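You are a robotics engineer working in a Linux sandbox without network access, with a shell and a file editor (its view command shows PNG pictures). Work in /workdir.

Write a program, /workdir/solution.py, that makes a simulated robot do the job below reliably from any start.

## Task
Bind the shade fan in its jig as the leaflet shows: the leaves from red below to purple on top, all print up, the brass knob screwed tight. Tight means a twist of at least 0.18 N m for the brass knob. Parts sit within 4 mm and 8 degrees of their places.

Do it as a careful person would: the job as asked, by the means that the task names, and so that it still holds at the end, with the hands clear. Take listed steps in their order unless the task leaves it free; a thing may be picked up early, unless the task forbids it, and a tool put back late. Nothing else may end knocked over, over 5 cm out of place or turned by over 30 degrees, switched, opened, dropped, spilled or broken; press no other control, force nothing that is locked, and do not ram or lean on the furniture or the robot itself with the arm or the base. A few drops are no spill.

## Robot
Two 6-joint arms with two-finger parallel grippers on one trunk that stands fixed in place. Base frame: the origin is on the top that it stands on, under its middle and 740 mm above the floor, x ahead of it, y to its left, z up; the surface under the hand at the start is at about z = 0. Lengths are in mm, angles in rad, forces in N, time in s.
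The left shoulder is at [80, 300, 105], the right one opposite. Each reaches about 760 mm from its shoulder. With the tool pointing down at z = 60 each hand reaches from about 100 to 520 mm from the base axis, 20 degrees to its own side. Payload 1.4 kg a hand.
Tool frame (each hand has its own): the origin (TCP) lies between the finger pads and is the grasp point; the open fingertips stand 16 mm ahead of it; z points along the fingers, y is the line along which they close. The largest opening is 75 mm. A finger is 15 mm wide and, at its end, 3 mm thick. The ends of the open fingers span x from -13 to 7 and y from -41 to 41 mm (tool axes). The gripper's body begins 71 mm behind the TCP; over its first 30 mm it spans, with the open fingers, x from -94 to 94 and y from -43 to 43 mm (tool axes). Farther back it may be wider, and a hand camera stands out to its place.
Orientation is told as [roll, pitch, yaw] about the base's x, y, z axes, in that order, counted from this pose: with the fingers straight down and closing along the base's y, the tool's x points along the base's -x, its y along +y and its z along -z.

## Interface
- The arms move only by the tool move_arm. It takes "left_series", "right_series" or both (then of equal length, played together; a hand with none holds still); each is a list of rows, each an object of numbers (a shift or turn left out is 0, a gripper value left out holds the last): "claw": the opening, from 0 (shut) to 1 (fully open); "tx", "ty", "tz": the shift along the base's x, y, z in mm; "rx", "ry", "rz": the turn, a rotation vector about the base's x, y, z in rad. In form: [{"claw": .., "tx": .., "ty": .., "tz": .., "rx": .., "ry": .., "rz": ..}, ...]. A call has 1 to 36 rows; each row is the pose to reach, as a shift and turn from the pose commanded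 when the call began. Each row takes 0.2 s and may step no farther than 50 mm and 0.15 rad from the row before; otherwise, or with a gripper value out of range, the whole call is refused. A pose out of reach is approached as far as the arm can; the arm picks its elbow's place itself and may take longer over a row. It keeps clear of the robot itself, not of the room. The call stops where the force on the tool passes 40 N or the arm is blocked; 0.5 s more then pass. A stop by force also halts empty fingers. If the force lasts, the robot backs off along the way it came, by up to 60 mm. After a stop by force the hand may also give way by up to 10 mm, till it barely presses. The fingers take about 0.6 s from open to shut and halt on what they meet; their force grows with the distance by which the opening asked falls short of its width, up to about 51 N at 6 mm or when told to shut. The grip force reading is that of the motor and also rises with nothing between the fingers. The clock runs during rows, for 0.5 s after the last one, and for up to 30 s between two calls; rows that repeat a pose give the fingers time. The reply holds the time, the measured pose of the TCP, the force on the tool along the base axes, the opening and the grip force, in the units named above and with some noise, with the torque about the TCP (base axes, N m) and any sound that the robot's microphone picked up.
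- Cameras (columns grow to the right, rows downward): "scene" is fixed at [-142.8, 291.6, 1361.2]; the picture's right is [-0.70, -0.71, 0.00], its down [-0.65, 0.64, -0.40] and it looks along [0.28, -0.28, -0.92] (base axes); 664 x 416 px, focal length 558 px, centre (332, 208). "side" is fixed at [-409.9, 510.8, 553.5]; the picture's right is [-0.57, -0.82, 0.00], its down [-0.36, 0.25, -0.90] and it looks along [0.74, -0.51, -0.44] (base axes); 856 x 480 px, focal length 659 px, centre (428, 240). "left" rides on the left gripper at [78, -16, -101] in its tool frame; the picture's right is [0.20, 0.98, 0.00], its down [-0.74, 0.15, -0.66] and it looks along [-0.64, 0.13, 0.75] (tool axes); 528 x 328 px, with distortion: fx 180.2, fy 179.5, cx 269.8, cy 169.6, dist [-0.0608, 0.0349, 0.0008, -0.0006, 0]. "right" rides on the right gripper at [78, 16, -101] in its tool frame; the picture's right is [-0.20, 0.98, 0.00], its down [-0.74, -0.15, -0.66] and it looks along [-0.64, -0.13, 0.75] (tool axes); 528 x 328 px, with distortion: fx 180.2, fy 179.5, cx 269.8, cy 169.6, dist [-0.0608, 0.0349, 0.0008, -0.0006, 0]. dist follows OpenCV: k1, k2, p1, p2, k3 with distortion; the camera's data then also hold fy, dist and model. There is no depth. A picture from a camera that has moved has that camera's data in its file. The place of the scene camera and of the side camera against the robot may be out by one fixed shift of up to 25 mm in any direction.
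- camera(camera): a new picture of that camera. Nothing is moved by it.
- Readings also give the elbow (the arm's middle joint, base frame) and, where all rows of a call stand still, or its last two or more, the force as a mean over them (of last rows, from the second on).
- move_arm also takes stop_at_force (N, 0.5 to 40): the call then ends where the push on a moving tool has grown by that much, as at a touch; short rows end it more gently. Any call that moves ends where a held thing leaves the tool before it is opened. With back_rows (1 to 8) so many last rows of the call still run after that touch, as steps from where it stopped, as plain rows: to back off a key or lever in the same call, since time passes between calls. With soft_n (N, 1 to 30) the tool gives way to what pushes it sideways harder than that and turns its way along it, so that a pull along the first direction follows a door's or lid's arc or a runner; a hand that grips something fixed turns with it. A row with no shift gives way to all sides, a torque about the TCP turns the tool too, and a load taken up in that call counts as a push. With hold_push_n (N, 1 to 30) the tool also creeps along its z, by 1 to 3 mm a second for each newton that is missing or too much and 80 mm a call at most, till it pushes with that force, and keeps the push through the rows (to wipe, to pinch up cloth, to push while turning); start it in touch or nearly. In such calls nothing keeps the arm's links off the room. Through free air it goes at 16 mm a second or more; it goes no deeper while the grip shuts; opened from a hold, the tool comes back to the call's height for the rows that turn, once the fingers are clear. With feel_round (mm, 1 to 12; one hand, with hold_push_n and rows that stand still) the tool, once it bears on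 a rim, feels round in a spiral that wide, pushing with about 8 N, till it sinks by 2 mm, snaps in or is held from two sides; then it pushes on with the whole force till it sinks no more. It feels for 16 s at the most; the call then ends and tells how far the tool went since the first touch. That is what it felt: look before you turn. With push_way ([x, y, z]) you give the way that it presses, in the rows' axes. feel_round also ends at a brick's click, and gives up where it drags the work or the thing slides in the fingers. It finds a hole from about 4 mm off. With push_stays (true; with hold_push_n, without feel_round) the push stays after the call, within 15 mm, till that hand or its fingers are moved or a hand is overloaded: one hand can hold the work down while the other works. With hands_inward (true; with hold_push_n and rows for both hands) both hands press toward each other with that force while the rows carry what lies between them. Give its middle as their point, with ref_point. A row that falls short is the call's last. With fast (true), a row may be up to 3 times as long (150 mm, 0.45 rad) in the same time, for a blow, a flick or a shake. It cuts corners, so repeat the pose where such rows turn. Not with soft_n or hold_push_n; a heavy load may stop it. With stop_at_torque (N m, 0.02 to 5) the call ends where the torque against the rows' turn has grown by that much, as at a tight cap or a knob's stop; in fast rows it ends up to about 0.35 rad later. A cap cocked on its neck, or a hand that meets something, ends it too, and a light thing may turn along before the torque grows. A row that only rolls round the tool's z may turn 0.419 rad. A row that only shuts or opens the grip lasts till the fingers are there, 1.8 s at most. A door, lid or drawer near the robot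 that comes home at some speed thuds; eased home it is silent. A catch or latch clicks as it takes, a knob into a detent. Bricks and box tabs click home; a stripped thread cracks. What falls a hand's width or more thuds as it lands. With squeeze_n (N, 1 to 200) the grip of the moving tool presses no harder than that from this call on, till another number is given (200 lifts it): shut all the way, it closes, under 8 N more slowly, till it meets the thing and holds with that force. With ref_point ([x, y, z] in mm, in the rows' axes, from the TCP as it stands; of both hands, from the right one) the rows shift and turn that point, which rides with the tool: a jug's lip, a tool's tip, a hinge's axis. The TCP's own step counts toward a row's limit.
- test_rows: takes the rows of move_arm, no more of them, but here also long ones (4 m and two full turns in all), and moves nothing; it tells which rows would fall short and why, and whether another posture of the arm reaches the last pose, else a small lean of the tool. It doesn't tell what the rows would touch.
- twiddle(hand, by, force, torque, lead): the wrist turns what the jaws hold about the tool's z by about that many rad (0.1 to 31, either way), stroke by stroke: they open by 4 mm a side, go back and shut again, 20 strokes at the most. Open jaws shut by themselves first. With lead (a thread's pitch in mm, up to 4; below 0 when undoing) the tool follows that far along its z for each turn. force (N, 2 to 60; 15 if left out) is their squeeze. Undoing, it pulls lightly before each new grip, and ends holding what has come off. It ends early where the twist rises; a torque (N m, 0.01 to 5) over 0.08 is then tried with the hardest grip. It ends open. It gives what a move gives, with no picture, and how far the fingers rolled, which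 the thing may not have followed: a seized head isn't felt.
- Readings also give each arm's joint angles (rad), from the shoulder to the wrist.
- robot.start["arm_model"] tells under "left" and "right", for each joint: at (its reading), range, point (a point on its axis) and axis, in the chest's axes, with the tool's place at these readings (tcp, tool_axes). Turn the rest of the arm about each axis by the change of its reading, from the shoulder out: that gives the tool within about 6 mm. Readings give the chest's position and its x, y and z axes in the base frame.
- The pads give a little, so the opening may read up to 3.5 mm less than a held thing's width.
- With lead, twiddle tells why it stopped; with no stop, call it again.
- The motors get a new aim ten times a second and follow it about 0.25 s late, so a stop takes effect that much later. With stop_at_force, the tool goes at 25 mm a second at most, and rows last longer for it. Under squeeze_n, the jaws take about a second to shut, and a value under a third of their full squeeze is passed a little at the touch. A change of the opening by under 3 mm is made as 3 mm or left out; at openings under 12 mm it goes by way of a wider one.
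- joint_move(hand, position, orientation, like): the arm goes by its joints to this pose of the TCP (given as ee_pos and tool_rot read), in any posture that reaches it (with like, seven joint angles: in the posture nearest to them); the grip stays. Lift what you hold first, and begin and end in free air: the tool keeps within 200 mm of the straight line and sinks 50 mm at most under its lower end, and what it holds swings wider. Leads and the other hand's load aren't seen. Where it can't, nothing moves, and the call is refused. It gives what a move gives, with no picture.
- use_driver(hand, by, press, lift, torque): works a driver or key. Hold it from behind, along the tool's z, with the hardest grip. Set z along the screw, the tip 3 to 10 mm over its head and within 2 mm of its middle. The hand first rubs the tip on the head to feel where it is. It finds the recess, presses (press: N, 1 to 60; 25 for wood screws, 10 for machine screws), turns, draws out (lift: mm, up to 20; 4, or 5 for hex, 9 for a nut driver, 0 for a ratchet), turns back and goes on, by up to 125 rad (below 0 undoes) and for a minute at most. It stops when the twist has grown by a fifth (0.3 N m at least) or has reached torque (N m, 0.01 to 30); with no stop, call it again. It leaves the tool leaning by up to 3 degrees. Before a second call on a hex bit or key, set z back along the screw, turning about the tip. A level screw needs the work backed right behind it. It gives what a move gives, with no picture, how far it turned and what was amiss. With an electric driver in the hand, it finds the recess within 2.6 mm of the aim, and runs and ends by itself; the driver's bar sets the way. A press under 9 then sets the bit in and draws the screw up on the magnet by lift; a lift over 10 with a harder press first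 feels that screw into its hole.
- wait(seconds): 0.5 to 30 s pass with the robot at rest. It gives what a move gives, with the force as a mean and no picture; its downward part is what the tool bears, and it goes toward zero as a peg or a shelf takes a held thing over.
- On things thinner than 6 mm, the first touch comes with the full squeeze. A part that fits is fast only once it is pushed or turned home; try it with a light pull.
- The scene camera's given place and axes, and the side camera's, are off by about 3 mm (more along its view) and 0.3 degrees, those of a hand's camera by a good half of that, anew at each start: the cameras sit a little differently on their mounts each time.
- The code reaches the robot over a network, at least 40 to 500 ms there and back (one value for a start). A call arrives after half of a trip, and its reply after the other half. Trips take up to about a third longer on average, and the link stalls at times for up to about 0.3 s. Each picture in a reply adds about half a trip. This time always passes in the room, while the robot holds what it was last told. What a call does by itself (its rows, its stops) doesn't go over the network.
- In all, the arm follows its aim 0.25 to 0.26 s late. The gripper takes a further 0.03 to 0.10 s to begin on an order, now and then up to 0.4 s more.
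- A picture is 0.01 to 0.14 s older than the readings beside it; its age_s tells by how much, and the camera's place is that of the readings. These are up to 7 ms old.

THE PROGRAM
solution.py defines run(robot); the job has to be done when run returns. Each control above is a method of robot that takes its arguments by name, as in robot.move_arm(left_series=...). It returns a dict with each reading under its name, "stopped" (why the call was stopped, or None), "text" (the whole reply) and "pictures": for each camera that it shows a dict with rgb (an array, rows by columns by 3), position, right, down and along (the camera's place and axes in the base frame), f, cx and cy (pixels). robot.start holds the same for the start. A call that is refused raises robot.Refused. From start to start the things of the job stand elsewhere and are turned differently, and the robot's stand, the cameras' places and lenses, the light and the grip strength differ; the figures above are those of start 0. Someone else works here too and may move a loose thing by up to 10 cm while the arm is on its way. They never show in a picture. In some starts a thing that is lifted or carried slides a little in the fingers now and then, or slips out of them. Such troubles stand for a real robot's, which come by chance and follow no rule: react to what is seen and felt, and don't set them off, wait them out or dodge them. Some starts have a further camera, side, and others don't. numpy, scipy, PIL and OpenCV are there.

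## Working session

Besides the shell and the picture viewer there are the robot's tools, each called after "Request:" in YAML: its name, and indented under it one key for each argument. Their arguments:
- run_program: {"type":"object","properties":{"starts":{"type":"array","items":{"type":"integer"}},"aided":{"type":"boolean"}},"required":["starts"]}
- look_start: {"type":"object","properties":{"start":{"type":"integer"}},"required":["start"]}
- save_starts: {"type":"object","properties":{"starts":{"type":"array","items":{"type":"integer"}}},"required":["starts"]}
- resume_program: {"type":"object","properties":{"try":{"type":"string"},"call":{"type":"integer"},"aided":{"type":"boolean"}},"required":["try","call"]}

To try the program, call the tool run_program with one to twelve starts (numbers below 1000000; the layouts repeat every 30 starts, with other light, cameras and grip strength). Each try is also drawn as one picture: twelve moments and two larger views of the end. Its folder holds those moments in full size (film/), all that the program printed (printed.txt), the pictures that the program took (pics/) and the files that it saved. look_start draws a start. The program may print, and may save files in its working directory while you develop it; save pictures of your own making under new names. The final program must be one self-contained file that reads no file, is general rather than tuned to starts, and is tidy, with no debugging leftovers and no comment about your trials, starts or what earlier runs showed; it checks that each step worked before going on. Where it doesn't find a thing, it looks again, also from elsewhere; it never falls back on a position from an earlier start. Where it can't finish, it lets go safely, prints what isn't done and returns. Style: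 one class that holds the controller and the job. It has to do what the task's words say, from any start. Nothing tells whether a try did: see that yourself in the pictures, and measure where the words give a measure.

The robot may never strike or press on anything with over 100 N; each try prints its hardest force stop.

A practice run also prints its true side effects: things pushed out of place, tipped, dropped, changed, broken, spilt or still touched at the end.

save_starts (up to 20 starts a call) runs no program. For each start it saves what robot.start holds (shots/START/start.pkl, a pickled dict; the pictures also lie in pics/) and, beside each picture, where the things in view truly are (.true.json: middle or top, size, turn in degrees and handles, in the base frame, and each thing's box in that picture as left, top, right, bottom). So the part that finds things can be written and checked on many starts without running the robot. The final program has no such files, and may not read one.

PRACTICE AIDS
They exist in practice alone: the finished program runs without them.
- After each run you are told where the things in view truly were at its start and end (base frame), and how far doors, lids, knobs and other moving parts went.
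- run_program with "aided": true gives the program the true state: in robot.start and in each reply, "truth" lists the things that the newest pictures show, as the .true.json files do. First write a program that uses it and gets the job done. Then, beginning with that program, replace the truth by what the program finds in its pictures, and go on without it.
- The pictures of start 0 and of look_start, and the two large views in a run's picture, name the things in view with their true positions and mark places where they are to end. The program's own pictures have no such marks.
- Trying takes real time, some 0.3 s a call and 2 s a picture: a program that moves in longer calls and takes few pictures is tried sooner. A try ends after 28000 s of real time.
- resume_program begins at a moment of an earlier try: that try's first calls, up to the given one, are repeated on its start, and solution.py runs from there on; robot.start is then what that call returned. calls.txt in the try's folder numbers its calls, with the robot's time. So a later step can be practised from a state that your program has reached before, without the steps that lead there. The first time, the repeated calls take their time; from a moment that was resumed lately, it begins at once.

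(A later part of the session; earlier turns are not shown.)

```bash
cd /workdir && cat f14.py && cat f15.py && cat src/x_run.py src/x_flip.py src/x_dev.py src/z_end.py && cat lib.py
```

```text
exec(open('lib.py').read());exec(open('src/d_job.py').read())
run='034_start2136'
st=pickle.load(open(f'runs/{run}/states.pkl','rb'))[643]
s=FanBinder.__new__(FanBinder);s.__dict__.update(st)
D={d['n']:d for d in recs(run)};d=D[659]
s.hand='right';s.load='purple';s.held=d['held'];s.places=d['places'];s.rests=[d['places']['purple']]*3
def ov():
    v=view_of(run,d);v.pose=s.scene_shift@v.pose
    cover(v, corners_of((-42, -42, 0), (42, 42, 95)))
    for h in HANDS: cover_arm(v,s.arms[h],d['q'][h])
    return v
s.overview=ov
np.set_printoptions(precision=2)
g=tipping('purple',s.held);out=[]
for T in s.resting_places(g):
    R=T@g;out.append(R)
    print(six(T)[[0,1,5]],R[:3,3].round(),'%.0f'%s.hindrance('purple','right',R),lean_to_reach(s.arm,R),lean_to_reach(s.arm,shift(z=25)@R),s.aloft(R))
pickle.dump(out,open('rel.pkl','wb'))
import glob,re,numpy as np
rows=[]
for f in sorted(glob.glob('runs/0[23][0-9]_*/log.txt')):
    r=f.split('/')[1]
    if r[:3] not in('025','028','030','033','034'): continue
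    L=open(f).read().split('\n');loc=None
    for i,l in enumerate(L):
        if ' LOCATED ' in l and 'jig' not in l: loc=l
        if ' PLAN ' in l: plan=l
        if '  DIP 10 ' in l:
            nx=next((x for x in L[i+1:i+5] if 'TOOK' in x or 'TROUBLE' in x),'')
            if 'knob' in nx or not nx: continue
            fits=[x for x in L[max(0,i-8):i] if '  fit' in x]
            p=[float(x) for x in re.search(r'\[(.*?)\]',fits[-1]).group(1).split()]
            hand='left' if ' left ' in loc else 'right'
            hand='left' if ' left ' in plan else 'right'
            rad=np.hypot(p[0]-60,p[1]-(300 if hand=='left' else -300))
            F=eval(l[l.index('['):])
            rows.append((r,l.split()[0],'missed' in nx,rad,F[2],p[2],p[3],p[4]))
ok=[x for x in rows if not x[2]];bad=[x for x in rows if x[2]]
print(len(ok),len(bad))
for lo,hi in((0,200),(200,300),(300,400),(400,600)): print(lo,hi,sum(lo<=x[3]<hi for x in ok),sum(lo<=x[3]<hi for x in bad))
for x in bad:
    if x[0][:3]!='033': print(x[0],x[1],'r %.0f Fz %.1f z %.1f roll %.1f pitch %.1f'%x[3:])
print(np.percentile([x[4] for x in ok],[5,50,95]))

import traceback,copy,warnings;warnings.simplefilter('ignore')
_fit=fit;DEV=None
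def fit(view,name,shape,guess,spread,reaches=(12,5,2,2)):
    f=_fit(view,name,shape,guess,spread,reaches)
    if DEV is not None and hasattr(view,'d'):
        view.d['fits'].append(dict(name=name,guess=guess,spread=spread,reaches=reaches,pose=f.pose,score=f.score,share=f.share,uv=getattr(f,'uv',[]),hits=getattr(f,'hits',[])))
        DEV.note('      fit',name,f.pose,'d',inv(guess)@f.pose,'%.0f %.2f %.2f'%(f.score,f.share,getattr(f,'tall',0)))
    return f
STATE=('aims','mounts','hand','parked','places','scene_shift','bare','clutter','layers','top','stroke','post','load','held','tried','bias','barred','margin','sights','turns','tips','rests')
T0=time.time();ABORT=5000;INJECT=.1;SPOIL=True
class Abort(BaseException): pass
class Dev(FanBinder):
    def __init__(s,robot):
        s.f=open('log.txt','w');s.rec=[];s.n=0;s.truth={};s.events=[];s.states={}
        outer=s
        class R:
            start=robot.start;Refused=robot.Refused
            def __getattr__(_,k):
                def f(**a):
                    outer.n+=1
                    if time.time()-T0>ABORT: raise Abort()
                    r=getattr(robot,k)(**a)
                    if r.get('stopped'): outer.note('STOPPED',k,r['stopped'])
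                    if k=='test_rows':
                        x=r.get(outer.hand+' hand would fall short')
                        if x: outer.note('   short',outer.hand,str(x)[:160])
                    else:
                        x=[l for l in r['text'].split('\n') if not l.startswith(('left_','right_','chest','clock','taken','stopped')) and 'joints allow' not in l]
                        x=[l for l in x if not l.startswith('stops so far')]
                        if x and k!='camera': outer.note('TEXT',k,str(x)[:200])
                    if k=='camera':
                        outer.pic=r['pictures'][a['camera']]
                        outer.seen={t['name'].replace(' shade leaf','').replace('binding ','').replace('brass ',''):t for t in r.get('truth',[])};outer.truth.update(outer.seen)
                    return r
                return f
        if robot.start['clock']>0:
            st=min(pickle.load(open('/workdir/resume.pkl','rb')),key=lambda c:abs(c[0]-robot.start['clock']))[1]
            s.robot,s.now=R(),robot.start;s.tips=-4;s.rests=[];s.__dict__.update(st)
            s.aims={h:s.joints(h) if q is None else q for h,q in s.aims.items()}
        else: super().__init__(R())
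        g=np.random.default_rng(int(np.asarray(robot.start['pictures'][list(robot.start['pictures'])[0]]['rgb']).sum())) if robot.start['clock']==0 else None
        s.spoilt=[] if g is None or not SPOIL else [LEAVES[g.integers(7)]]+[n for n in ('front cover','knob') if g.random()<.55]
        s.doomed={n:('rise' if g.random()<.25 else 'travel',g.uniform(.25,1)) for n in PLATES+['knob'] if g is not None and g.random()<INJECT*(1.6 if n=='knob' else 1)}
    def play(s,route,opening=None,**o):
        st=[f.name for f in traceback.extract_stack()]
        if s.load in s.doomed and s.doomed[s.load][0] in st and len(route)>2 and 'let_go' not in st:
            how,part=s.doomed.pop(s.load);k=len(route)-2 if how=='rise' else min(int(part*min(len(route),12)),len(route)-2)
            s.parked.discard(s.hand);rows=s.series(route[:k+2])
            for r in rows[s.hand+'_series'][k:]: r['claw']=(width_of(s.load)+12)/75
            s.now=s.robot.move_arm(**rows);s.aims[s.hand]=route[:k+2][-1].copy()
            super().play([s.aims[s.hand]]*3,0);s.note('INJECTED',s.load,how,k,len(route),s.tool(s.hand))
            raise RuntimeError('injected slip')
        return super().play(route,opening,**o)
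    def note(s,*w):
        print(s.n,'%.0f'%s.now['clock'],*[six(x) if getattr(x,'shape',0)==(4,4) else '%.2f'%x if isinstance(x,float) else x for x in w],file=s.f,flush=True)
    def tr(s,name):
        t=s.seen.get(name);return '' if not t else 'TRUE %s %s tilt %s z %s'%(t['centre'],t.get('yaw'),t.get('tilt'),t.get('foot_top_z'))
    def record(s,v,hand):
        v.d=dict(n=s.n,hand=hand,tool=getattr(v,'tool',None),pose=v.pose,opening=s.opening(),q={h:s.joints(h) for h in HANDS},layers=s.layers,load=s.load,held=s.held,fits=[],truth=s.seen,places=dict(s.places))
        s.rec.append(v.d);return v
    def look(s): return s.record(super().look(),s.hand)
    def overview(s,p=None): return super().overview(p) if p else s.record(super().overview(),'scene')
    def move(s,marks,*a,**k):
        was=marks[-1];super().move(marks,*a,**k);off=s.joints(s.hand)-was
        if abs(off).max()>.025: s.note('   OFF',(off*1e3).round(),'settle' if k.get('settle') else '',[f.name for f in traceback.extract_stack()][-4:-1])
    def explore(s):
        if s.clutter is None:
            super().explore();s.note('PLACES',s.scene_shift[:2,3],{k:tuple(np.round(six(T)[[0,1,5]]).astype(int).tolist()) for k,T in s.places.items()})
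    def add(s,name):
        if name in s.spoilt:
            d,s.doomed=s.doomed,{}
            try: spoil(s,name,hops=0);s.note('SPOILT',name,s.tr(name));s.events.append('SPOILT '+name)
            except Exception as e:
                s.note('SPOIL FAILED',name,repr(e));s.events.append('nospoil')
                try: s.recover()
                except Exception as e: s.note('rec',repr(e))
            s.doomed=d
        if name=='knob' or PLATES.index(name)>=s.layers: super().add(name)
    def locate(s,name):
        v=super().locate(name);s.note('LOCATED',name,s.hand,s.places[name],s.tr(name));return v
    def plan(s,name):
        g,d=super().plan(name);s.note('PLAN',name,s.hand,g,d);return g,d
    def take(s,name,grip):
        super().take(name,grip);s.note('TOOK',name,s.opening(),inv(grip)@s.held)
    def put_down(s):
        n=s.load;super().put_down();s.note('PUT',n,s.places[n]);s.events.append('put '+n)
    def survey(s,name,grip):
        super().survey(name,grip);s.note('  post',s.post)
    def watch(s,v=None):
        T=super().watch(v);s.note('  watch',s.load,apply(T,(0,0,0) if s.load=='knob' else HOLE)-s.post,T,'held',s.held,s.now[s.hand+'_ft_force'],s.tr('knob') if s.load=='knob' else '');return T
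    def dip(s,depth,point=(0,0,0)):
        super().dip(depth,point);s.note('  DIP',depth,s.now[s.hand+'_ft_force'])
    def survey_stroke(s,g):
        super().survey_stroke(g);s.note('STROKE',len(s.stroke),[T[:3,3]-s.stroke[0][:3,3] for T in s.stroke[::5]])
    def thread(s,g):
        n=s.n;g=super().thread(g);s.note('THREADED',s.load,s.n-n);return g
    def check_plate(s,name,above):
        try: super().check_plate(name,above)
        finally: s.note('CHECK',name,inv(s.places['jig'])@s.places[name],s.tr(name))
    def ease_plate(s):
        s.events.append('ease');super().ease_plate();s.note('EASED')
    def knob_gap(s):
        g=super().knob_gap();s.note('KNOB',float(g),'turns',float(s.turns),s.tr('knob'),s.tr('jig'));return g
    def grip(s,o,**k):
        if s.layers==9 and o and s.opening()<32: s.note('  END',s.now[s.hand+'_moment'],s.now[s.hand+'_ft_force'],s.opening())
        super().grip(o,**k)
    def touch(s,*a):
        r=super().touch(*a);s.note('  TOUCH',*r[:2],float(r[2]),float(s.tool(s.hand)[2,3]));return r
    def twist(s):
        t=super().twist();s.note('   twist',float(t),'J6',float(s.joints(s.hand)[5]));return t
    def tighten(s,route,enough):
        m=s.now[s.hand+'_moment'];r=super().tighten(route,enough);s.note('TIGHTEN',r,float(enough),s.opening(),float(abs(s.joints(s.hand)-route[0])[5]),m,s.now[s.hand+'_moment']);return r
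    def fit_in(s,name):
        s.states[s.n]=copy.deepcopy({k:getattr(s,k) for k in STATE+('arms',)})
        s.note('BEGIN',name)
        try: return super().fit_in(name)
        except Exception as e:
            s.note('TROUBLE',name,repr(e),'@',[f.name for f in traceback.extract_tb(e.__traceback__)][2:]);s.events.append('%s: %s'%(name,str(e)[-22:]));raise
    def recover(s):
        try: super().recover()
        except Exception as e: s.note('TROUBLE recover',repr(e));raise
def run(robot):
    global DEV,T0
    t0=T0=time.time();s=DEV=Dev(robot)
    try: s.run()
    except Abort: print('ABORTED')
    finally:
        pickle.dump(s.rec,open('rec.pkl','wb'));pickle.dump(s.states,open('states.pkl','wb'))
        print('layers',s.layers,'wall %.0f cpu %.0f'%(time.time()-t0,time.process_time()),[e[:34] for e in s.events[:10]],len(s.events))

def spoil(s,name,roll=np.pi,hops=2):
    "dev: overturn a thing on purpose"
    s.sights, s.tried, s.rests, s.barred, s.margin = {}, [], [], [], MARGIN
    s.locate(name);F=rolled(name,np.pi);T=s.places[name]
    opts=sorted([(c+s.hindrance(name,h,T@F@g),h,F@g) for h in HANDS for c,g in grips_of(name,np.pi)],key=lambda o:o[0])
    for c,h,g in opts:
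        if c<np.inf:
            s.use(h)
            if s.passes(T@g,6): break
    s.travel(T@g@shift(z=-90),opening=75);s.refind(s.look(),name)
    s.take(name,g);s.rise();s.find_load(s.look(),0)
    s.held=F@s.held;s.places[name]=s.places[name]@F
    s.put_down();s.look()
    for k in range(hops):
        s.hover(s.places[name][:3,3],[]);s.look();s.note('SPOILT',name,s.tr(name))
    s.places[name]=level(*s.places[name][:2,3],0,0)

import pickle,time
np.set_printoptions(suppress=True,linewidth=220,precision=1)
def six(T): return np.r_[T[:3,3],np.degrees(Rotation.from_matrix(T[:3,:3]).as_euler('xyz'))]
def overlay(view,fits,name=None,scale=2):
    im=view.image[:,:,::-1].astype(np.uint8)
    im=cv2.resize(im,None,fx=scale,fy=scale,interpolation=cv2.INTER_CUBIC)
    for f in fits:
        for p,h in zip(getattr(f,'uv',[]),getattr(f,'hits',[])):
            cv2.circle(im,tuple(np.round(((p+.5)*scale-.5)*8).astype(int)),8,(0,255,0) if h>.3 else (255,0,255),-1,cv2.LINE_AA,3)
    if name: cv2.imwrite(name,im)
    return im


def run(robot):
    FanBinder(robot).run()
import pickle,glob,os
for _f in('a_geo','b_vis','c_find','x_dev'): exec(open(f'/workdir/src/{_f}.py').read())
from mont import mont
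def rec(run): return {v.n:v for v in pickle.load(open(glob.glob(f'/workdir/runs/{run}/rec.pkl')[0],'rb'))}
def rect(v,T,x0,x1,y0,y1,z,k=6,gamma=1):
    X,Y=np.meshgrid(np.arange(x0,x1,1/k),np.arange(y1,y0,-1/k))
    im=sample(v,project(v,apply(T,np.stack([X,Y,0*X+z],-1))))
    im=(255*(im/255)**gamma).astype(np.uint8)[:,:,::-1].copy()
    for x in range(int(x0)//10*10+10,int(x1),10):
        cv2.line(im,(int((x-x0)*k),0),(int((x-x0)*k),6 if x else 14),(255,0,0))
    for y in range(int(y0)//10*10+10,int(y1),10):
        cv2.line(im,(0,int((y1-y)*k)),(6 if y else 14,int((y1-y)*k)),(255,0,0))
    return im
if os.path.exists('/workdir/v/a.png'): os.remove('/workdir/v/a.png')
from dev import load
def recs(run):
    R=pickle.load(open(f'/workdir/runs/{run}/rec.pkl','rb'))
    fs=sorted(f for f in glob.glob(f'/workdir/runs/{run}/pics/*.png') if '/000_' not in f)
    fs.sort(key=lambda f:int(f.split('/')[-1].split('_')[0]))
    for d,f in zip(R[::-1],fs[::-1]): d['file']=f
    return R
def view_of(run,d,mask=True):
    p=load(d['file']);v=make_view(p);v.tool=d.get('tool');v.d=d
    if mask and d.get('hand') in('left','right'): cover_gripper(v,v.tool,d['opening'])
    return v
def show(run,ns,box=(150,0,400,230),cols=4,scale=1.6,dots=True,gamma=.8):
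    D={d['n']:d for d in recs(run)};ims=[]
    for n in ns:
        v=view_of(run,D[n]);v.image=255*(v.image/255)**gamma
        im=overlay(v,[SimpleNamespace(**f) for f in D[n]['fits']] if dots else [],scale=scale)
        ims.append(im[int(box[1]*scale):int(box[3]*scale),int(box[0]*scale):int(box[2]*scale)])
    mont(ims,cols,'/workdir/v/a.png',labels=ns)

def nm(t): return {'binding jig':'jig','brass knob':'knob'}.get(t['name'],t['name'].replace(' shade leaf',''))
NAMES=['jig','back cover','red','orange','yellow','green','teal','blue','purple','front cover','knob']
```

```bash
cd /workdir && cat src/b_vis.py src/c_find.py
```

```text
# ---------------------------------------------------------------- pictures

def make_view(picture):
    """A picture with its camera; free marks the pixels that nothing known covers."""
    u, _, vt = np.linalg.svd(np.array([picture['right'], picture['down'], picture['along']], float))
    image = np.asarray(picture['rgb'], np.float32)
    free = np.zeros(image.shape[:2], np.uint8)
    free[3:-3, 3:-3] = 1
    pixels = image[:2 * len(image) // 3:4, ::4].reshape(-1, 3)
    top = pixels.max(1)
    grey = pixels[(np.ptp(pixels, axis=1) < .25 * top) & (top > 90) & (top < 250)]
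    return SimpleNamespace(
        image=image, free=free, pose=pose((u @ vt).T, picture['position']),
        focal=np.array([picture['f'], picture.get('fy', picture['f'])]),
        centre=np.array([picture['cx'], picture['cy']]) - .5, lens=np.array(picture.get('dist', [0] * 5), float),
        grey=np.median(grey, 0) if len(grey) > 50 else np.full(3, 170, np.float32))


def project(view, points):
    """The pixels at which these points show."""
    Q = (points - view.pose[:3, 3]) @ view.pose[:3, :3]
    z = np.maximum(Q[..., 2], 1e-3)
    x, y = Q[..., 0] / z, Q[..., 1] / z
    r = x * x + y * y
    k1, k2, p1, p2 = view.lens[:4]
    g = 1 + r * (k1 + r * k2)
    uv = np.stack([x * g + 2 * p1 * x * y + p2 * (r + 2 * x * x), y * g + p1 * (r + 2 * y * y) + 2 * p2 * x * y], -1)
    return np.clip(uv * view.focal + view.centre, -2e4, 2e4)


def sample(view, uv):
    """The colours at a grid of pixels."""
    uv = uv.astype(np.float32)
    found = cv2.remap(view.image, uv[..., 0], uv[..., 1], cv2.INTER_CUBIC, borderMode=cv2.BORDER_REPLICATE)
    return np.clip(found, 1, 255)


def sees(view, uv):
    """Which of these pixels are in the picture and not covered."""
    rows, columns = view.free.shape
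    return view.free[np.clip(uv[..., 1] + .5, 0, rows - 1).astype(int),
                     np.clip(uv[..., 0] + .5, 0, columns - 1).astype(int)] > 0


def cover(view, corners, margin=2):
    """Marks as covered what lies behind the convex body with these corners."""
    corners = np.asarray(corners, float)
    parts = np.linspace(0, .5, 5)[:, None, None, None]
    uv = project(view, (corners[:, None] * parts + corners * (1 - parts)).reshape(-1, 3))
    hull = cv2.convexHull(np.round(uv).astype(np.int32))
    cv2.fillConvexPoly(view.free, hull, 0)
    cv2.polylines(view.free, [hull], True, 0, 2 * margin)


def corners_of(low, high):
    return np.array([(x, y, z) for x in (low[0], high[0]) for y in (low[1], high[1]) for z in (low[2], high[2])], float)


FINGER = np.array([(7, 0, 16), (-5, 0, 16), (7, 3, 16), (-5, 3, 16), (7, 0, -62), (5, 25, -60), (-45, 0, -27),
                   (-90, 0, -52)], float)
PALM = corners_of((-90, -75, -75), (2, 75, -58))


def cover_gripper(view, tool, opening):
    for side in (1, -1):
        cover(view, apply(tool, (FINGER + (0, opening / 2, 0)) * (1, side, 1)))
    cover(view, apply(tool, PALM))


def cover_arm(view, arm, q):
    tool, points, _ = chain(arm, q)
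    joints = [np.r_[arm.base, 0], points[1], points[2], points[3], apply(tool, arm.wrist)]
    for a, b in zip(joints, joints[1:]):
        cover(view, np.r_[corners_of(a - 32, a + 32), corners_of(b - 32, b + 32)])
    cover(view, apply(tool, np.r_[corners_of((-95, -45, -130), (100, 45, -60)), corners_of((-5, -41, 0), (7, 41, 16))]))


# ---------------------------------------------------------------- shapes of the things
# A shape is an array of edge points: place (3), direction (3) and kind. An outline has the thing on its left.

STEP, OUTLINE, PRINTED = range(3)
LENGTH, WIDTH, THICK = 160, 42, 4
HOLE = np.array([-64.4, 0, 0])  # a plate's hole, and the foot of the back cover's post
POST = 45  # the tip of the post above the back cover's underside
SEAT = 22  # the back cover's underside above the jig's
PINS = [(60, 25.8, 64.5), (60, -25.8, 64.5), (-49.8, 25.8, 34), (-49.8, -25.8, 34), (84.8, 0, 34), (-84.8, 0, 34)]
KNOB_RADIUS, KNOB_HEIGHT = 13.7, 13
LEAVES = ['red', 'orange', 'yellow', 'green', 'teal', 'blue', 'purple']
PLATES = ['back cover'] + LEAVES + ['front cover']
TOPS = {'knob': KNOB_HEIGHT, 'jig': 12}


def line(a, b, step=3, kind=STEP, margin=1.5):
    a, b = np.array(a, float), np.array(b, float)
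    length = norm(b - a)
    parts = np.linspace(margin, length - margin, max(2, int(length / step)))[:, None] / length
    return np.c_[a + (b - a) * parts, np.tile(np.r_[unit(b - a), kind], (len(parts), 1))]


def ring(centre, radius, count, kind=STEP):
    a = np.arange(count) * 2 * np.pi / count
    return np.c_[centre + radius * np.c_[np.cos(a), np.sin(a), 0 * a], -np.sin(a), np.cos(a), 0 * a, kind + 0 * a]


def rectangle(x0, x1, y, heights, step=3, kind=STEP):
    """Edges of a rectangle, each at its own height; None leaves one out."""
    c = [(x1, -y), (x1, y), (x0, y), (x0, -y)]
    return [line(c[i] + (z,), c[(i + 1) % 4] + (z,), step, kind) for i, z in enumerate(heights) if z is not None]


def facing(x, y, eye):
    """How far the eye stands out beyond each side of a block, as a slope."""
    return np.array([eye[0] - x, eye[1] - y, -eye[0] - x, -eye[1] - y]) / max(eye[2], 1)


def rod(x, y, radius, z0, z1, eye, step=2.5):
    """The two sides of an upright rod, as they show from the eye."""
    way = eye[:2] - (x, y)
    if norm(way) < 3 * radius:
        return []
    angles = np.arctan2(way[1], way[0]) + np.array([1, -1]) * np.arccos(radius / norm(way))
    sides = [(x + radius * np.cos(a), y + radius * np.sin(a)) for a in angles]
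    return [line(s + (z0,), s + (z1,), step, margin=.5) for s in sides]


def unhidden(edges, low, high, eye):
    """The edge points whose line to the eye passes clear of a block."""
    edges = np.concatenate(edges)
    way = eye - edges[:, :3] + 1e-6
    a, b = (np.array(low) - edges[:, :3]) / way, (np.array(high) - edges[:, :3]) / way
    return edges[np.maximum(np.minimum(a, b).max(1), 0) >= np.maximum(a, b).min(1)]


def rolled(name, angle=np.pi):
    """Rolls a thing over about the lengthwise axis through its middle."""
    middle = shift(z=TOPS.get(name, THICK) / 2)
    return middle @ pose(turn([angle, 0, 0])) @ inv(middle)


def roll_of(T):
    """By how many quarter turns a thing at this pose has rolled over, as an angle."""
    return np.round(np.arctan2(T[2, 1], T[2, 2]) / (np.pi / 2)) * np.pi / 2


def plate_shape(name, eye, blank=False):
    """A cover or a leaf, with its hole or post and its print."""
    if eye[2] < 0 and name != 'back cover':
        return seen_from(rolled(name), lambda eye: plate_shape(name, eye, True))(eye)
    heights = np.where(facing(LENGTH / 2, WIDTH / 2, eye) > 0, 0, THICK)
    edges = rectangle(-LENGTH / 2, LENGTH / 2, WIDTH / 2, heights, kind=OUTLINE)
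    edges += edges[::2]
    if name == 'back cover':
        edges += rod(HOLE[0], 0, 2.8, THICK + 1, POST - 2, eye, 2) + [ring(HOLE + UP * POST, 1.9, 10)]
    else:
        edges += [ring(HOLE + UP * THICK, 3.6, 20)]
    if name in LEAVES and not blank:
        edges += rectangle(-48.8, -26.2, 18.3, [THICK] * 4)
        edges += rectangle(-22, 77, 16.3, [None, THICK, None, THICK], 4, PRINTED)
    return np.concatenate(edges)


def jig_shape(layers, top, eye):
    """The jig with so many plates in it; top is the pose of the uppermost one, where that is known."""
    slopes = facing(107.6, 42.65, eye)
    edges = rectangle(-107.6, 107.6, 42.65, [11.8 if s < .05 or s > .2 else None for s in slopes], kind=OUTLINE)
    edges += rectangle(-107.6, 107.6, 42.65, [.5 if s > .05 else None for s in slopes])
    for x, y, height in PINS:
        edges += [ring((x, y, height), 2, 10)] + rod(x, y, 3.9, 14, height - 4, eye)
    if not layers:
        return np.concatenate(edges + rectangle(-77.4, 77.4, 12.5, [SEAT] * 4))
    edges = unhidden(edges, (-82, -23, SEAT), (82, 23, SEAT + THICK * layers + 1), eye)
    return edges if top is None else np.r_[edges, seen_from(inv(top), plain(shape_of(PLATES[layers - 1])))(eye)]


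def post_shape(layers, eye):
    return np.concatenate([ring((0, 0, 0), 2, 14)] + rod(0, 0, 2.8, THICK * layers + 1 - POST, -2, eye, 1.5))


def knob_shape(eye):
    """The knob's sides, and the rims of its faces as far as they show."""
    edges = rod(0, 0, KNOB_RADIUS, 1, KNOB_HEIGHT - 1, eye, 2)
    for z, beyond in ((KNOB_HEIGHT, eye[2] - KNOB_HEIGHT), (0, -eye[2])):
        rim = ring((0, 0, z), KNOB_RADIUS, 40 if beyond > 0 else 32)
        ahead = rim[:, :2] @ eye[:2] / KNOB_RADIUS - KNOB_RADIUS
        edges.append(rim if beyond > .2 * norm(eye) else rim[ahead > .25 * abs(eye[2])])
    return np.concatenate(edges)


def shape_of(name, layers=0, top=None):
    """A function that gives a thing's edges for a place of the eye in its frame."""
    if name == 'jig':
        return lambda eye: jig_shape(layers, top, eye)
    return knob_shape if name == 'knob' else lambda eye: plate_shape(name, eye)


def plain(shape):
    """The same shape, without regard to the colour inside its outline."""
    def edges_from(eye):
        edges = shape(eye)
        edges[edges[:, 6] == OUTLINE, 6] = STEP
        return edges
    return edges_from


def seen_from(frame, shape):
    """The same shape, told in another frame."""
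    def moved(eye):
        edges = shape(apply(frame, eye))
        return np.c_[apply(inv(frame), edges[:, :3]), edges[:, 3:6] @ frame[:3, :3], edges[:, 6]]
    return moved


def blocks_of(name, layers=0):
    """The thing as upright blocks, its main body first: middle, half length, half width and height."""
    if name == 'knob':
        return [(0, 0, KNOB_RADIUS, KNOB_RADIUS, KNOB_HEIGHT)]
    if name == 'jig':
        return ([(0, 0, 107.6, 42.5, TOPS['jig']), (0, 0, LENGTH / 2, WIDTH / 2, SEAT + THICK * layers)]
                + [(x, y, 4, 4, top) for x, y, top in PINS + [(HOLE[0], 0, SEAT + POST)]])
    return [(0, 0, LENGTH / 2, WIDTH / 2, THICK)] + [(HOLE[0], 0, 3, 3, POST)] * (name == 'back cover')


def body_of(name):
    """The corners of a thing's main body."""
    _, _, x, y, top = blocks_of(name)[0]
    return corners_of((-x, -y, 0), (x, y, top))


# ---------------------------------------------------------------- fitting a shape to a picture

HUES = dict(red=-1, orange=25, yellow=48, green=140, teal=180, blue=223, purple=271, jig=33, knob=43)


def tint(view, colours, name):
    """How much of a thing's own colour these colours have, in light or shade."""
    r, g, b = np.moveaxis((colours + 12) / view.grey, -1, 0)
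    light = (r + g + b) / 3
    chroma = (r - (g + b) / 2 + .866j * (g - b)) / (1.5 * light)
    if name not in HUES:
        return np.log(light) * (.6 if name == 'back cover' else -.4) - 1.5 * abs(chroma)
    chroma = chroma * np.exp(-1j * np.radians(HUES[name]))
    return chroma.real - 1.5 * abs(chroma.imag)


def edge_offers(view, name, edges, T, reach):
    """For each edge point: its pixel, its normal, and the offsets and weights of what may be its edge along that."""
    points = apply(T, edges[:, :3])
    uv = project(view, points)
    along = unit(project(view, points + .1 * edges[:, 3:6] @ T[:3, :3].T) - uv)
    normal = np.c_[-along[:, 1], along[:, 0]]
    offsets = np.arange(-reach - 2.5, reach + 2.51, .5)
    grid = uv[:, None] + normal[:, None] * offsets[:, None]
    profile = sum(sample(view, grid + along[:, None] * k) for k in (-1, 0, 1)) / 3

    def at(values, pixels):
        return values[:, 4 + int(2 * pixels):len(offsets) - 4 + int(2 * pixels)]

    light, own = profile.mean(2), tint(view, profile, name)
    step = norm(at(profile, .5) - at(profile, -.5), axis=2)
    strength = np.minimum(step, .6 * norm(at(profile, 2) - at(profile, -2), axis=2))
    printed = edges[:, 6] == PRINTED
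    step[printed] = (at(light, 1.5) + at(light, -1.5) - 2 * at(light, 0))[printed]
    strength[printed] = 2.5 * np.maximum(np.minimum(at(light, 1.5), at(light, -1.5)) - at(light, 0), 0)[printed]
    weight = strength ** 2 / (strength ** 2 + (5 + .04 * at(light, 0)) ** 2)
    outline = edges[:, 6] == OUTLINE
    weight[outline] *= np.clip(.3 + 10 * (at(own, -1.5) - at(own, 1.5)), .1, 1)[outline]
    before, here, after = step[:, :-2], step[:, 1:-1], step[:, 2:]
    weight = weight[:, 1:-1] * ((here > before) & (here >= after) & sees(view, grid[:, 5:-5]))
    exact = offsets[5:-5] + .25 * (before - after) / np.minimum(before - 2 * here + after, -1e-6)
    best = np.argsort(-weight, axis=1)[:, :2 + reach // 2]
    return uv, normal, np.take_along_axis(exact, best, 1).clip(-99, 99), np.take_along_axis(weight, best, 1)


def likeliest(J, offsets, weights, sure, back, reach):
    """Searches all small changes of pose for the one that brings most edge points onto an edge."""
    chance = np.random.default_rng(0)
    places = np.arange(-reach - 1, reach + 1.01, .5)
    changes = chance.normal(size=(1500, 6)) / np.sqrt(np.diag(sure)) - back
    changes[:300] = .3 * chance.normal(size=(300, 6)) / np.sqrt(np.diag(sure))
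    for blur in np.geomspace(max(1, reach / 5), .7, 6):
        worth = (weights[..., None] * np.exp(-.5 * ((places - offsets[..., None]) / blur) ** 2)).max(1)
        cells = np.clip(2 * (changes @ J.T - places[0]) + .5, 0, len(places) - 1).astype(int)
        value = worth[np.arange(len(J)), cells].sum(1) - ((changes + back) ** 2 @ np.diag(sure))
        best = changes[np.argsort(-value)[:40]]
        steps = np.linalg.cholesky(inv(3 * J.T @ J / len(J) / blur ** 2 + 4 * sure))
        changes = np.r_[best, np.repeat(best, 12, 0) + chance.normal(size=(480, 6)) @ steps.T]
    return best[0]


def fit(view, name, shape, guess, spread, reaches=(12, 5, 2, 2)):
    """The pose at which a shape's edges lie on the picture's. spread: how far off the guess may be, in its axes.

    With the pose come the count and the share of the edge points that are met, and that share for the tall parts."""
    T, axes, sure = guess, guess[:3, :3], np.diag(1 / np.array(spread, float) ** 2)
    for reach in reaches:
        edges = shape(apply(inv(T), view.pose[:3, 3]))
        edges = edges[sees(view, project(view, apply(T, edges[:, :3])))]
        if len(edges) < 12:
            return SimpleNamespace(pose=guess, score=-np.inf, share=0, count=0)
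        uv, normal, offsets, weights = edge_offers(view, name, edges, T, reach)
        points, rows = apply(T, edges[:, :3]), np.arange(len(edges))
        slope = np.stack([((project(view, points + .1 * e) - uv) * normal).sum(1) * 10 for e in np.eye(3)], 1)
        J = np.c_[np.cross(points - T[:3, 3], slope) @ axes, slope @ axes]
        back = np.r_[rotation_vector(inv(guess) @ T), apply(inv(guess), T[:3, 3])]
        change = likeliest(J, offsets, weights, sure, back, reach) if reach > 2 else np.zeros(6)
        for scale in (1.2, .9, .7, .7):
            misses = offsets - (J @ change)[:, None]
            trusts = weights / (1 + (misses / scale) ** 2) ** 2
            best = trusts.argmax(1)
            trust = 1.5 * trusts[rows, best]
            H = J.T @ (J * trust[:, None]) + sure
            change = np.linalg.solve(H, J.T @ (trust * offsets[rows, best]) - sure @ back)
        T = pose(turn(axes @ change[:3]) @ T[:3, :3], T[:3, 3] + axes @ change[3:])
    hits = weights[rows, best] * np.exp(-.5 * (misses[rows, best] / .7) ** 2)
    tall = hits[edges[:, 2] > 13.5]
    return SimpleNamespace(pose=T, score=(2 * hits - 1).sum() + len(tall) / 2, share=hits.mean(), count=hits.sum(),
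                           tall=(tall.sum() + 2) / (len(tall) + 2))



# ---------------------------------------------------------------- searching a picture

CELL = 4  # the size of a map's cell
FAINTEST = {'orange': .2, 'yellow': .13, 'jig': .04, 'back cover': 0, 'front cover': -.2, 'knob': .05}


def plan_view(view, low, high, z):
    """The picture as a map of the level plane at this height: its colours, and which cells are seen."""
    x, y = np.meshgrid(np.arange(low[0], high[0], CELL), np.arange(low[1], high[1], CELL), indexing='ij')
    points = np.stack([x, y, z + 0 * x], -1)
    uv = project(view, points)
    ahead = unit(points - view.pose[:3, 3]) @ view.pose[:3, 2] > .4
    return sample(view, uv), sees(view, uv) & ahead


def patch(x0, x1, y0, y1, across=2, step=14):
    along = round((x1 - x0) / step) + 1
    return np.array([(x, y) for x in np.linspace(x0, x1, along) for y in np.linspace(y0, y1, across)])


def zones_of(name):
    """Where a thing shows its own colour, where that has ended, and where it bears white marks."""
    if name == 'knob':
        circle = ring(np.zeros(3), 1, 16)[:, :2]
        return np.split(8 * circle, 2), np.split(23 * circle, 8), []
    x, y = (107, 42) if name == 'jig' else (LENGTH / 2, WIDTH / 2)
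    around = [patch(10 - x, x - 10, side, side, 1) for side in (y + 8, -y - 8)]
    around += [patch(end, end, 10 - y, y - 10, 3) for end in (x + 8, -x - 8)]
    if name == 'front cover':
        return ([patch(-52, -34, -12, 12, 3), patch(-74, -74, -12, 12), patch(72, 72, -12, 12, 3)], around,
                [patch(start, start + 16, -8, 8, 4) for start in (-16, 10, 36)])
    if name in ('jig', 'back cover'):
        return [patch(x * a, x * b, 9 - y, y - 9) for a, b in ((-.9, -.4), (-.25, .25), (.4, .9))], around, []
    return ([patch(-72, -57, -13, 13), patch(-16, 20, -12, 12), patch(36, 72, -12, 12)], around,
            2 * [patch(-42, -33, -12, 12, 3)])


def rating(cues):
    """One score for cues that are 1 where they are met; those that aren't seen count for little."""
    cues = np.nan_to_num(cues, nan=.25)
    return np.exp(2 * np.log(cues.clip(.03, 1) + .02 * cues.clip(0, 3)).mean(0))


def candidates(view, name, low, high, z, count=4):
    """The level poses on this plane at which the picture looks most like the thing, each with a score up to 1.

    For a printed thing, as many follow at which it may lie with its print down."""
    pad = 32
    colours, seen = plan_view(view, np.array(low) - CELL * pad, np.array(high) + CELL * pad, z)
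    own, white = tint(view, colours, name), tint(view, colours, 'back cover')
    light = np.log(((colours + 12) / view.grey).mean(2))
    if name == 'knob':
        own = own.clip(0) + .6 * light.clip(0)
    grain = np.sqrt(cv2.blur((light - cv2.blur(light, (3, 3))) ** 2, (2, 2)).clip(0))
    layers = np.float32([own, white, light, grain, np.ones_like(own)] * seen[None])
    rows, columns = np.array(own.shape) - 2 * pad
    inside, around, marks = zones_of(name)
    outline = [patch(x - 35, x + 35, y, y, 1, 7) for x in (-40, 40) for y in (-WIDTH / 2, WIDTH / 2)] * bool(marks)
    outline += [patch(x, x, -15, 15, 6) for x in (-LENGTH / 2, LENGTH / 2)] * bool(marks)
    best, best_yaw = np.zeros((2, 1 + bool(marks), rows, columns), np.float32)
    for yaw in np.radians(np.arange(0, 1 if name == 'knob' else 360 if marks else 180, 5)):
        def means(zone):
            cells = np.round(zone @ turn(UP * yaw)[:2, :2].T / CELL).astype(int) + pad
            total = sum(layers[:, i:i + rows, j:j + columns] for i, j in cells)
            share = np.where(total[4] > .4 * len(cells), total[4], np.nan)
            return SimpleNamespace(**dict(zip(('own', 'white', 'light', 'grain'), total[:4] / share)))

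        parts, borders, prints, rims = ([means(zone) for zone in zones] for zones in (inside, around, marks, outline))
        body = np.fmax(parts[0].own, parts[-1].own)
        cues = [(part.own - FAINTEST.get(name, .08)) / .15 for part in parts]
        cues += [(body - border.own) / .17 for border in borders]
        blank = cues + [(rim.grain - parts[0].grain) / .08 for rim in rims]
        if name == 'front cover':
            cues += [np.minimum((mark.grain - parts[0].grain) / .1, (mark.white + .2) / .15) for mark in prints]
            cues += [np.minimum((mark.light - parts[0].light) / .3, (mark.light + .3) / .3) for mark in prints]
        else:
            cues += [np.minimum(mark.white - parts[0].white, mark.white + .25) / .2 for mark in prints]
        if name == 'knob':
            cues += 2 * [1.3 - np.ptp([border.white for border in borders], axis=0) / .2]
        score = np.array([rating(cues), rating(blank)][:len(best)])
        best_yaw[score > best] = yaw
        best = np.maximum(best, score)
    found = []
    for scores, yaws in zip(best, best_yaw):
        for _ in range(count):
            i, j = np.unravel_index(scores.argmax(), scores.shape)
            place = level(low[0] + CELL * i, low[1] + CELL * j, z - TOPS.get(name, THICK), yaws[i, j])
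            found.append((scores[i, j], place))
            cv2.circle(scores, (int(j), int(i)), 10, 0, -1)
    return found


def colours_on(view, name, T, zone, least):
    """The colours at these places of a thing's top, if at least this share of them is seen."""
    uv = project(view, apply(T, np.c_[zone, np.full(len(zone), TOPS.get(name, THICK))]))
    seen = sees(view, uv)
    return sample(view, uv[None, seen])[0] if seen.mean() >= least else None


def elevation(view, T):
    """The sine of the angle at which the camera stands above a thing's plane."""
    return unit(apply(inv(T), view.pose[:3, 3]))[2]


def shows_top(view, name, T):
    """Whether the top at this pose looks like one: a plate's is printed, the knob's has no hole. None if unsure."""
    if name in ('jig', 'back cover'):
        return True
    if name == 'knob':
        zones = patch(-3, 3, -3, 3, 7, 1), ring(np.zeros(3), 7.5, 16)[:, :2]
    elif name == 'front cover':
        zones = patch(36, 54, -3, 6, 4, 1.5), patch(36, 54, -17, 15, 2, 3)
    else:
        zones = patch(-45, -30, -15, 15, 11, 3), np.r_[patch(-57, -57, -12, 12, 9), patch(-15, -15, -12, 12, 9)]
    mark, beside = (colours_on(view, name, T, zone, .7) for zone in zones)
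    if mark is None or beside is None or elevation(view, T) < .4:
        return None
    if name == 'knob':
        return mark.mean(1).min() + 12 > .75 * (beside.mean(1).min() + 12)
    if name == 'front cover':
        return np.percentile(mark.mean(1), 80) + 12 > 1.3 * (np.percentile(beside.mean(1), 80) + 12)
    return np.median(tint(view, mark, name)) < .35 * np.median(tint(view, beside, name))


def faced(view, name, T):
    """This pose, turned end for end or rolled over if the face that the camera sees tells so."""
    front = T if elevation(view, T) > 0 else T @ rolled(name)
    if shows_top(view, name, front) is None:
        return T
    ends = [front @ level(0, 0, 0, yaw) for yaw in (0, np.pi)]
    return next((end for end in ends if shows_top(view, name, end)), front @ rolled(name))


def has_colour(view, name, T):
    """Whether the thing at this pose shows its own colour; the knob's knurled side does so only in streaks."""
    zone, depth = np.concatenate(zones_of(name)[0]), TOPS.get(name, THICK) / 2 * bool(roll_of(T))
    colours = colours_on(view, name, T @ shift(z=-depth), zone, 2.5 / len(zone))
    if colours is None:
        return False
    own = tint(view, colours, name)
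    if name in LEAVES and max(LEAVES, key=lambda leaf: np.percentile(tint(view, colours, leaf), 70)) != name:
        return False
    if name == 'knob':
        return .1 < np.median(own) < .42 and (own.max() if depth else np.median(own)) > .27
    return np.percentile(own, 70) > (-.15 if 'cover' in name else .06)


def is_good(view, name, found):
    """Whether a fit can be trusted; a knob that glints has to be told by its outline alone."""
    T = found.pose
    upright = T[2, 2] > .9 and shows_top(view, name, T)
    if not upright and (found.share < .66 or not np.allclose(faced(view, name, T), T)):
        return False
    if name == 'knob':
        return found.count > 15 and (found.share > .58 and has_colour(view, name, T)
                                     or found.share > .82 and abs(T[2, 2]) > .9)
    return (found.share > .55 and found.count > 40 and found.tall > (.42 if name == 'jig' else .3)
            and abs(elevation(view, T)) > .3 and has_colour(view, name, T))


def hints(view, name, layers, low, high, z=14, count=4):
    """Candidates for a thing; a jig that holds plates is sought by the uppermost one."""
    if name != 'jig' or not layers:
        return candidates(view, name, low, high, z, count)
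    found = candidates(view, PLATES[layers - 1], low, high, SEAT + THICK * layers, count)
    return [(score, level(*T[:2, 3], 0, yaw_of(T))) for score, T in found]


def recognise(view, name, guess, layers=0, top=None, reach=130):
    """Searches the picture round a guess for a thing, however it lies; gives its pose or None.

    A jig that holds plates is taken to point the same way as the guess."""
    def starts():
        yield guess
        for z in (14, 42, 68)[:1 if name == 'jig' else 3]:
            for score, T in hints(view, name, layers, guess[:2, 3] - reach, guess[:2, 3] + reach, z, 2):
                if score > .12:
                    yield T
                if score > .12 and name == 'knob' and z == 14:
                    yield from (T @ level(0, 0, 7, yaw) @ rolled(name, np.pi / 2) for yaw in np.arange(9) * np.pi / 9)

    shape, best, highest = shape_of(name, layers, top), None, 18 if name == 'jig' else 80
    ends = [level(0, 0, 0, yaw) for yaw in ((0, np.pi) if name in ('jig', 'back cover') else (0,))]
    changes = [shift(x) for x in (0, 22, -22)]
    if name in PLATES:
        leans = (.25, 0, 0), (.5, 0, 0), (0, .2, 0)
        changes += [pose(turn(np.multiply(lean, side))) for lean in leans for side in (1, -1)]
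    for T in starts():
        for change in changes:
            for start in (T @ change @ end for end in ends):
                if name == 'jig' and layers and start[:3, 0] @ guess[:3, 0] < 0:
                    continue
                found = fit(view, name, shape, start, (.08, .07, .08, 9, 9, 8), (16, 6, 2, 2))
                found = fit(view, name, shape, faced(view, name, found.pose), (.08, .05, .04, 4, 4, 4), (6, 2, 2))
                better = not best or found.score > best.score
                if better and is_good(view, name, found) and -18 < found.pose[2, 3] < highest:
                    best = found
            if best and best.share > .76:
                return best.pose
        if best and best.share > .65:
            break
    return best and best.pose


def occupied(view, low, high):
    """A map of where something other than the bare table shows, and of where the picture shows anything."""
    colours, seen = plan_view(view, low, high, 0)
    colours = (colours + 12) / view.grey
    light = np.log(colours.mean(2))
    hue = cv2.blur(colours / colours.mean(2, keepdims=True), (2, 2))
    busy = (np.ptp(hue, axis=2) > .14) | (abs(light - cv2.medianBlur(np.float32(light), 5)) > .12)
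    busy |= np.hypot(*np.gradient(light)) > .07
    _, labels, measures, _ = cv2.connectedComponentsWithStats(np.uint8(busy & seen))
    busy &= seen & (measures[labels, cv2.CC_STAT_AREA] > 20)
    disc = cv2.getStructuringElement(cv2.MORPH_ELLIPSE, (11, 11))
    return cv2.morphologyEx(np.uint8(busy), cv2.MORPH_CLOSE, disc) > 0, seen
```

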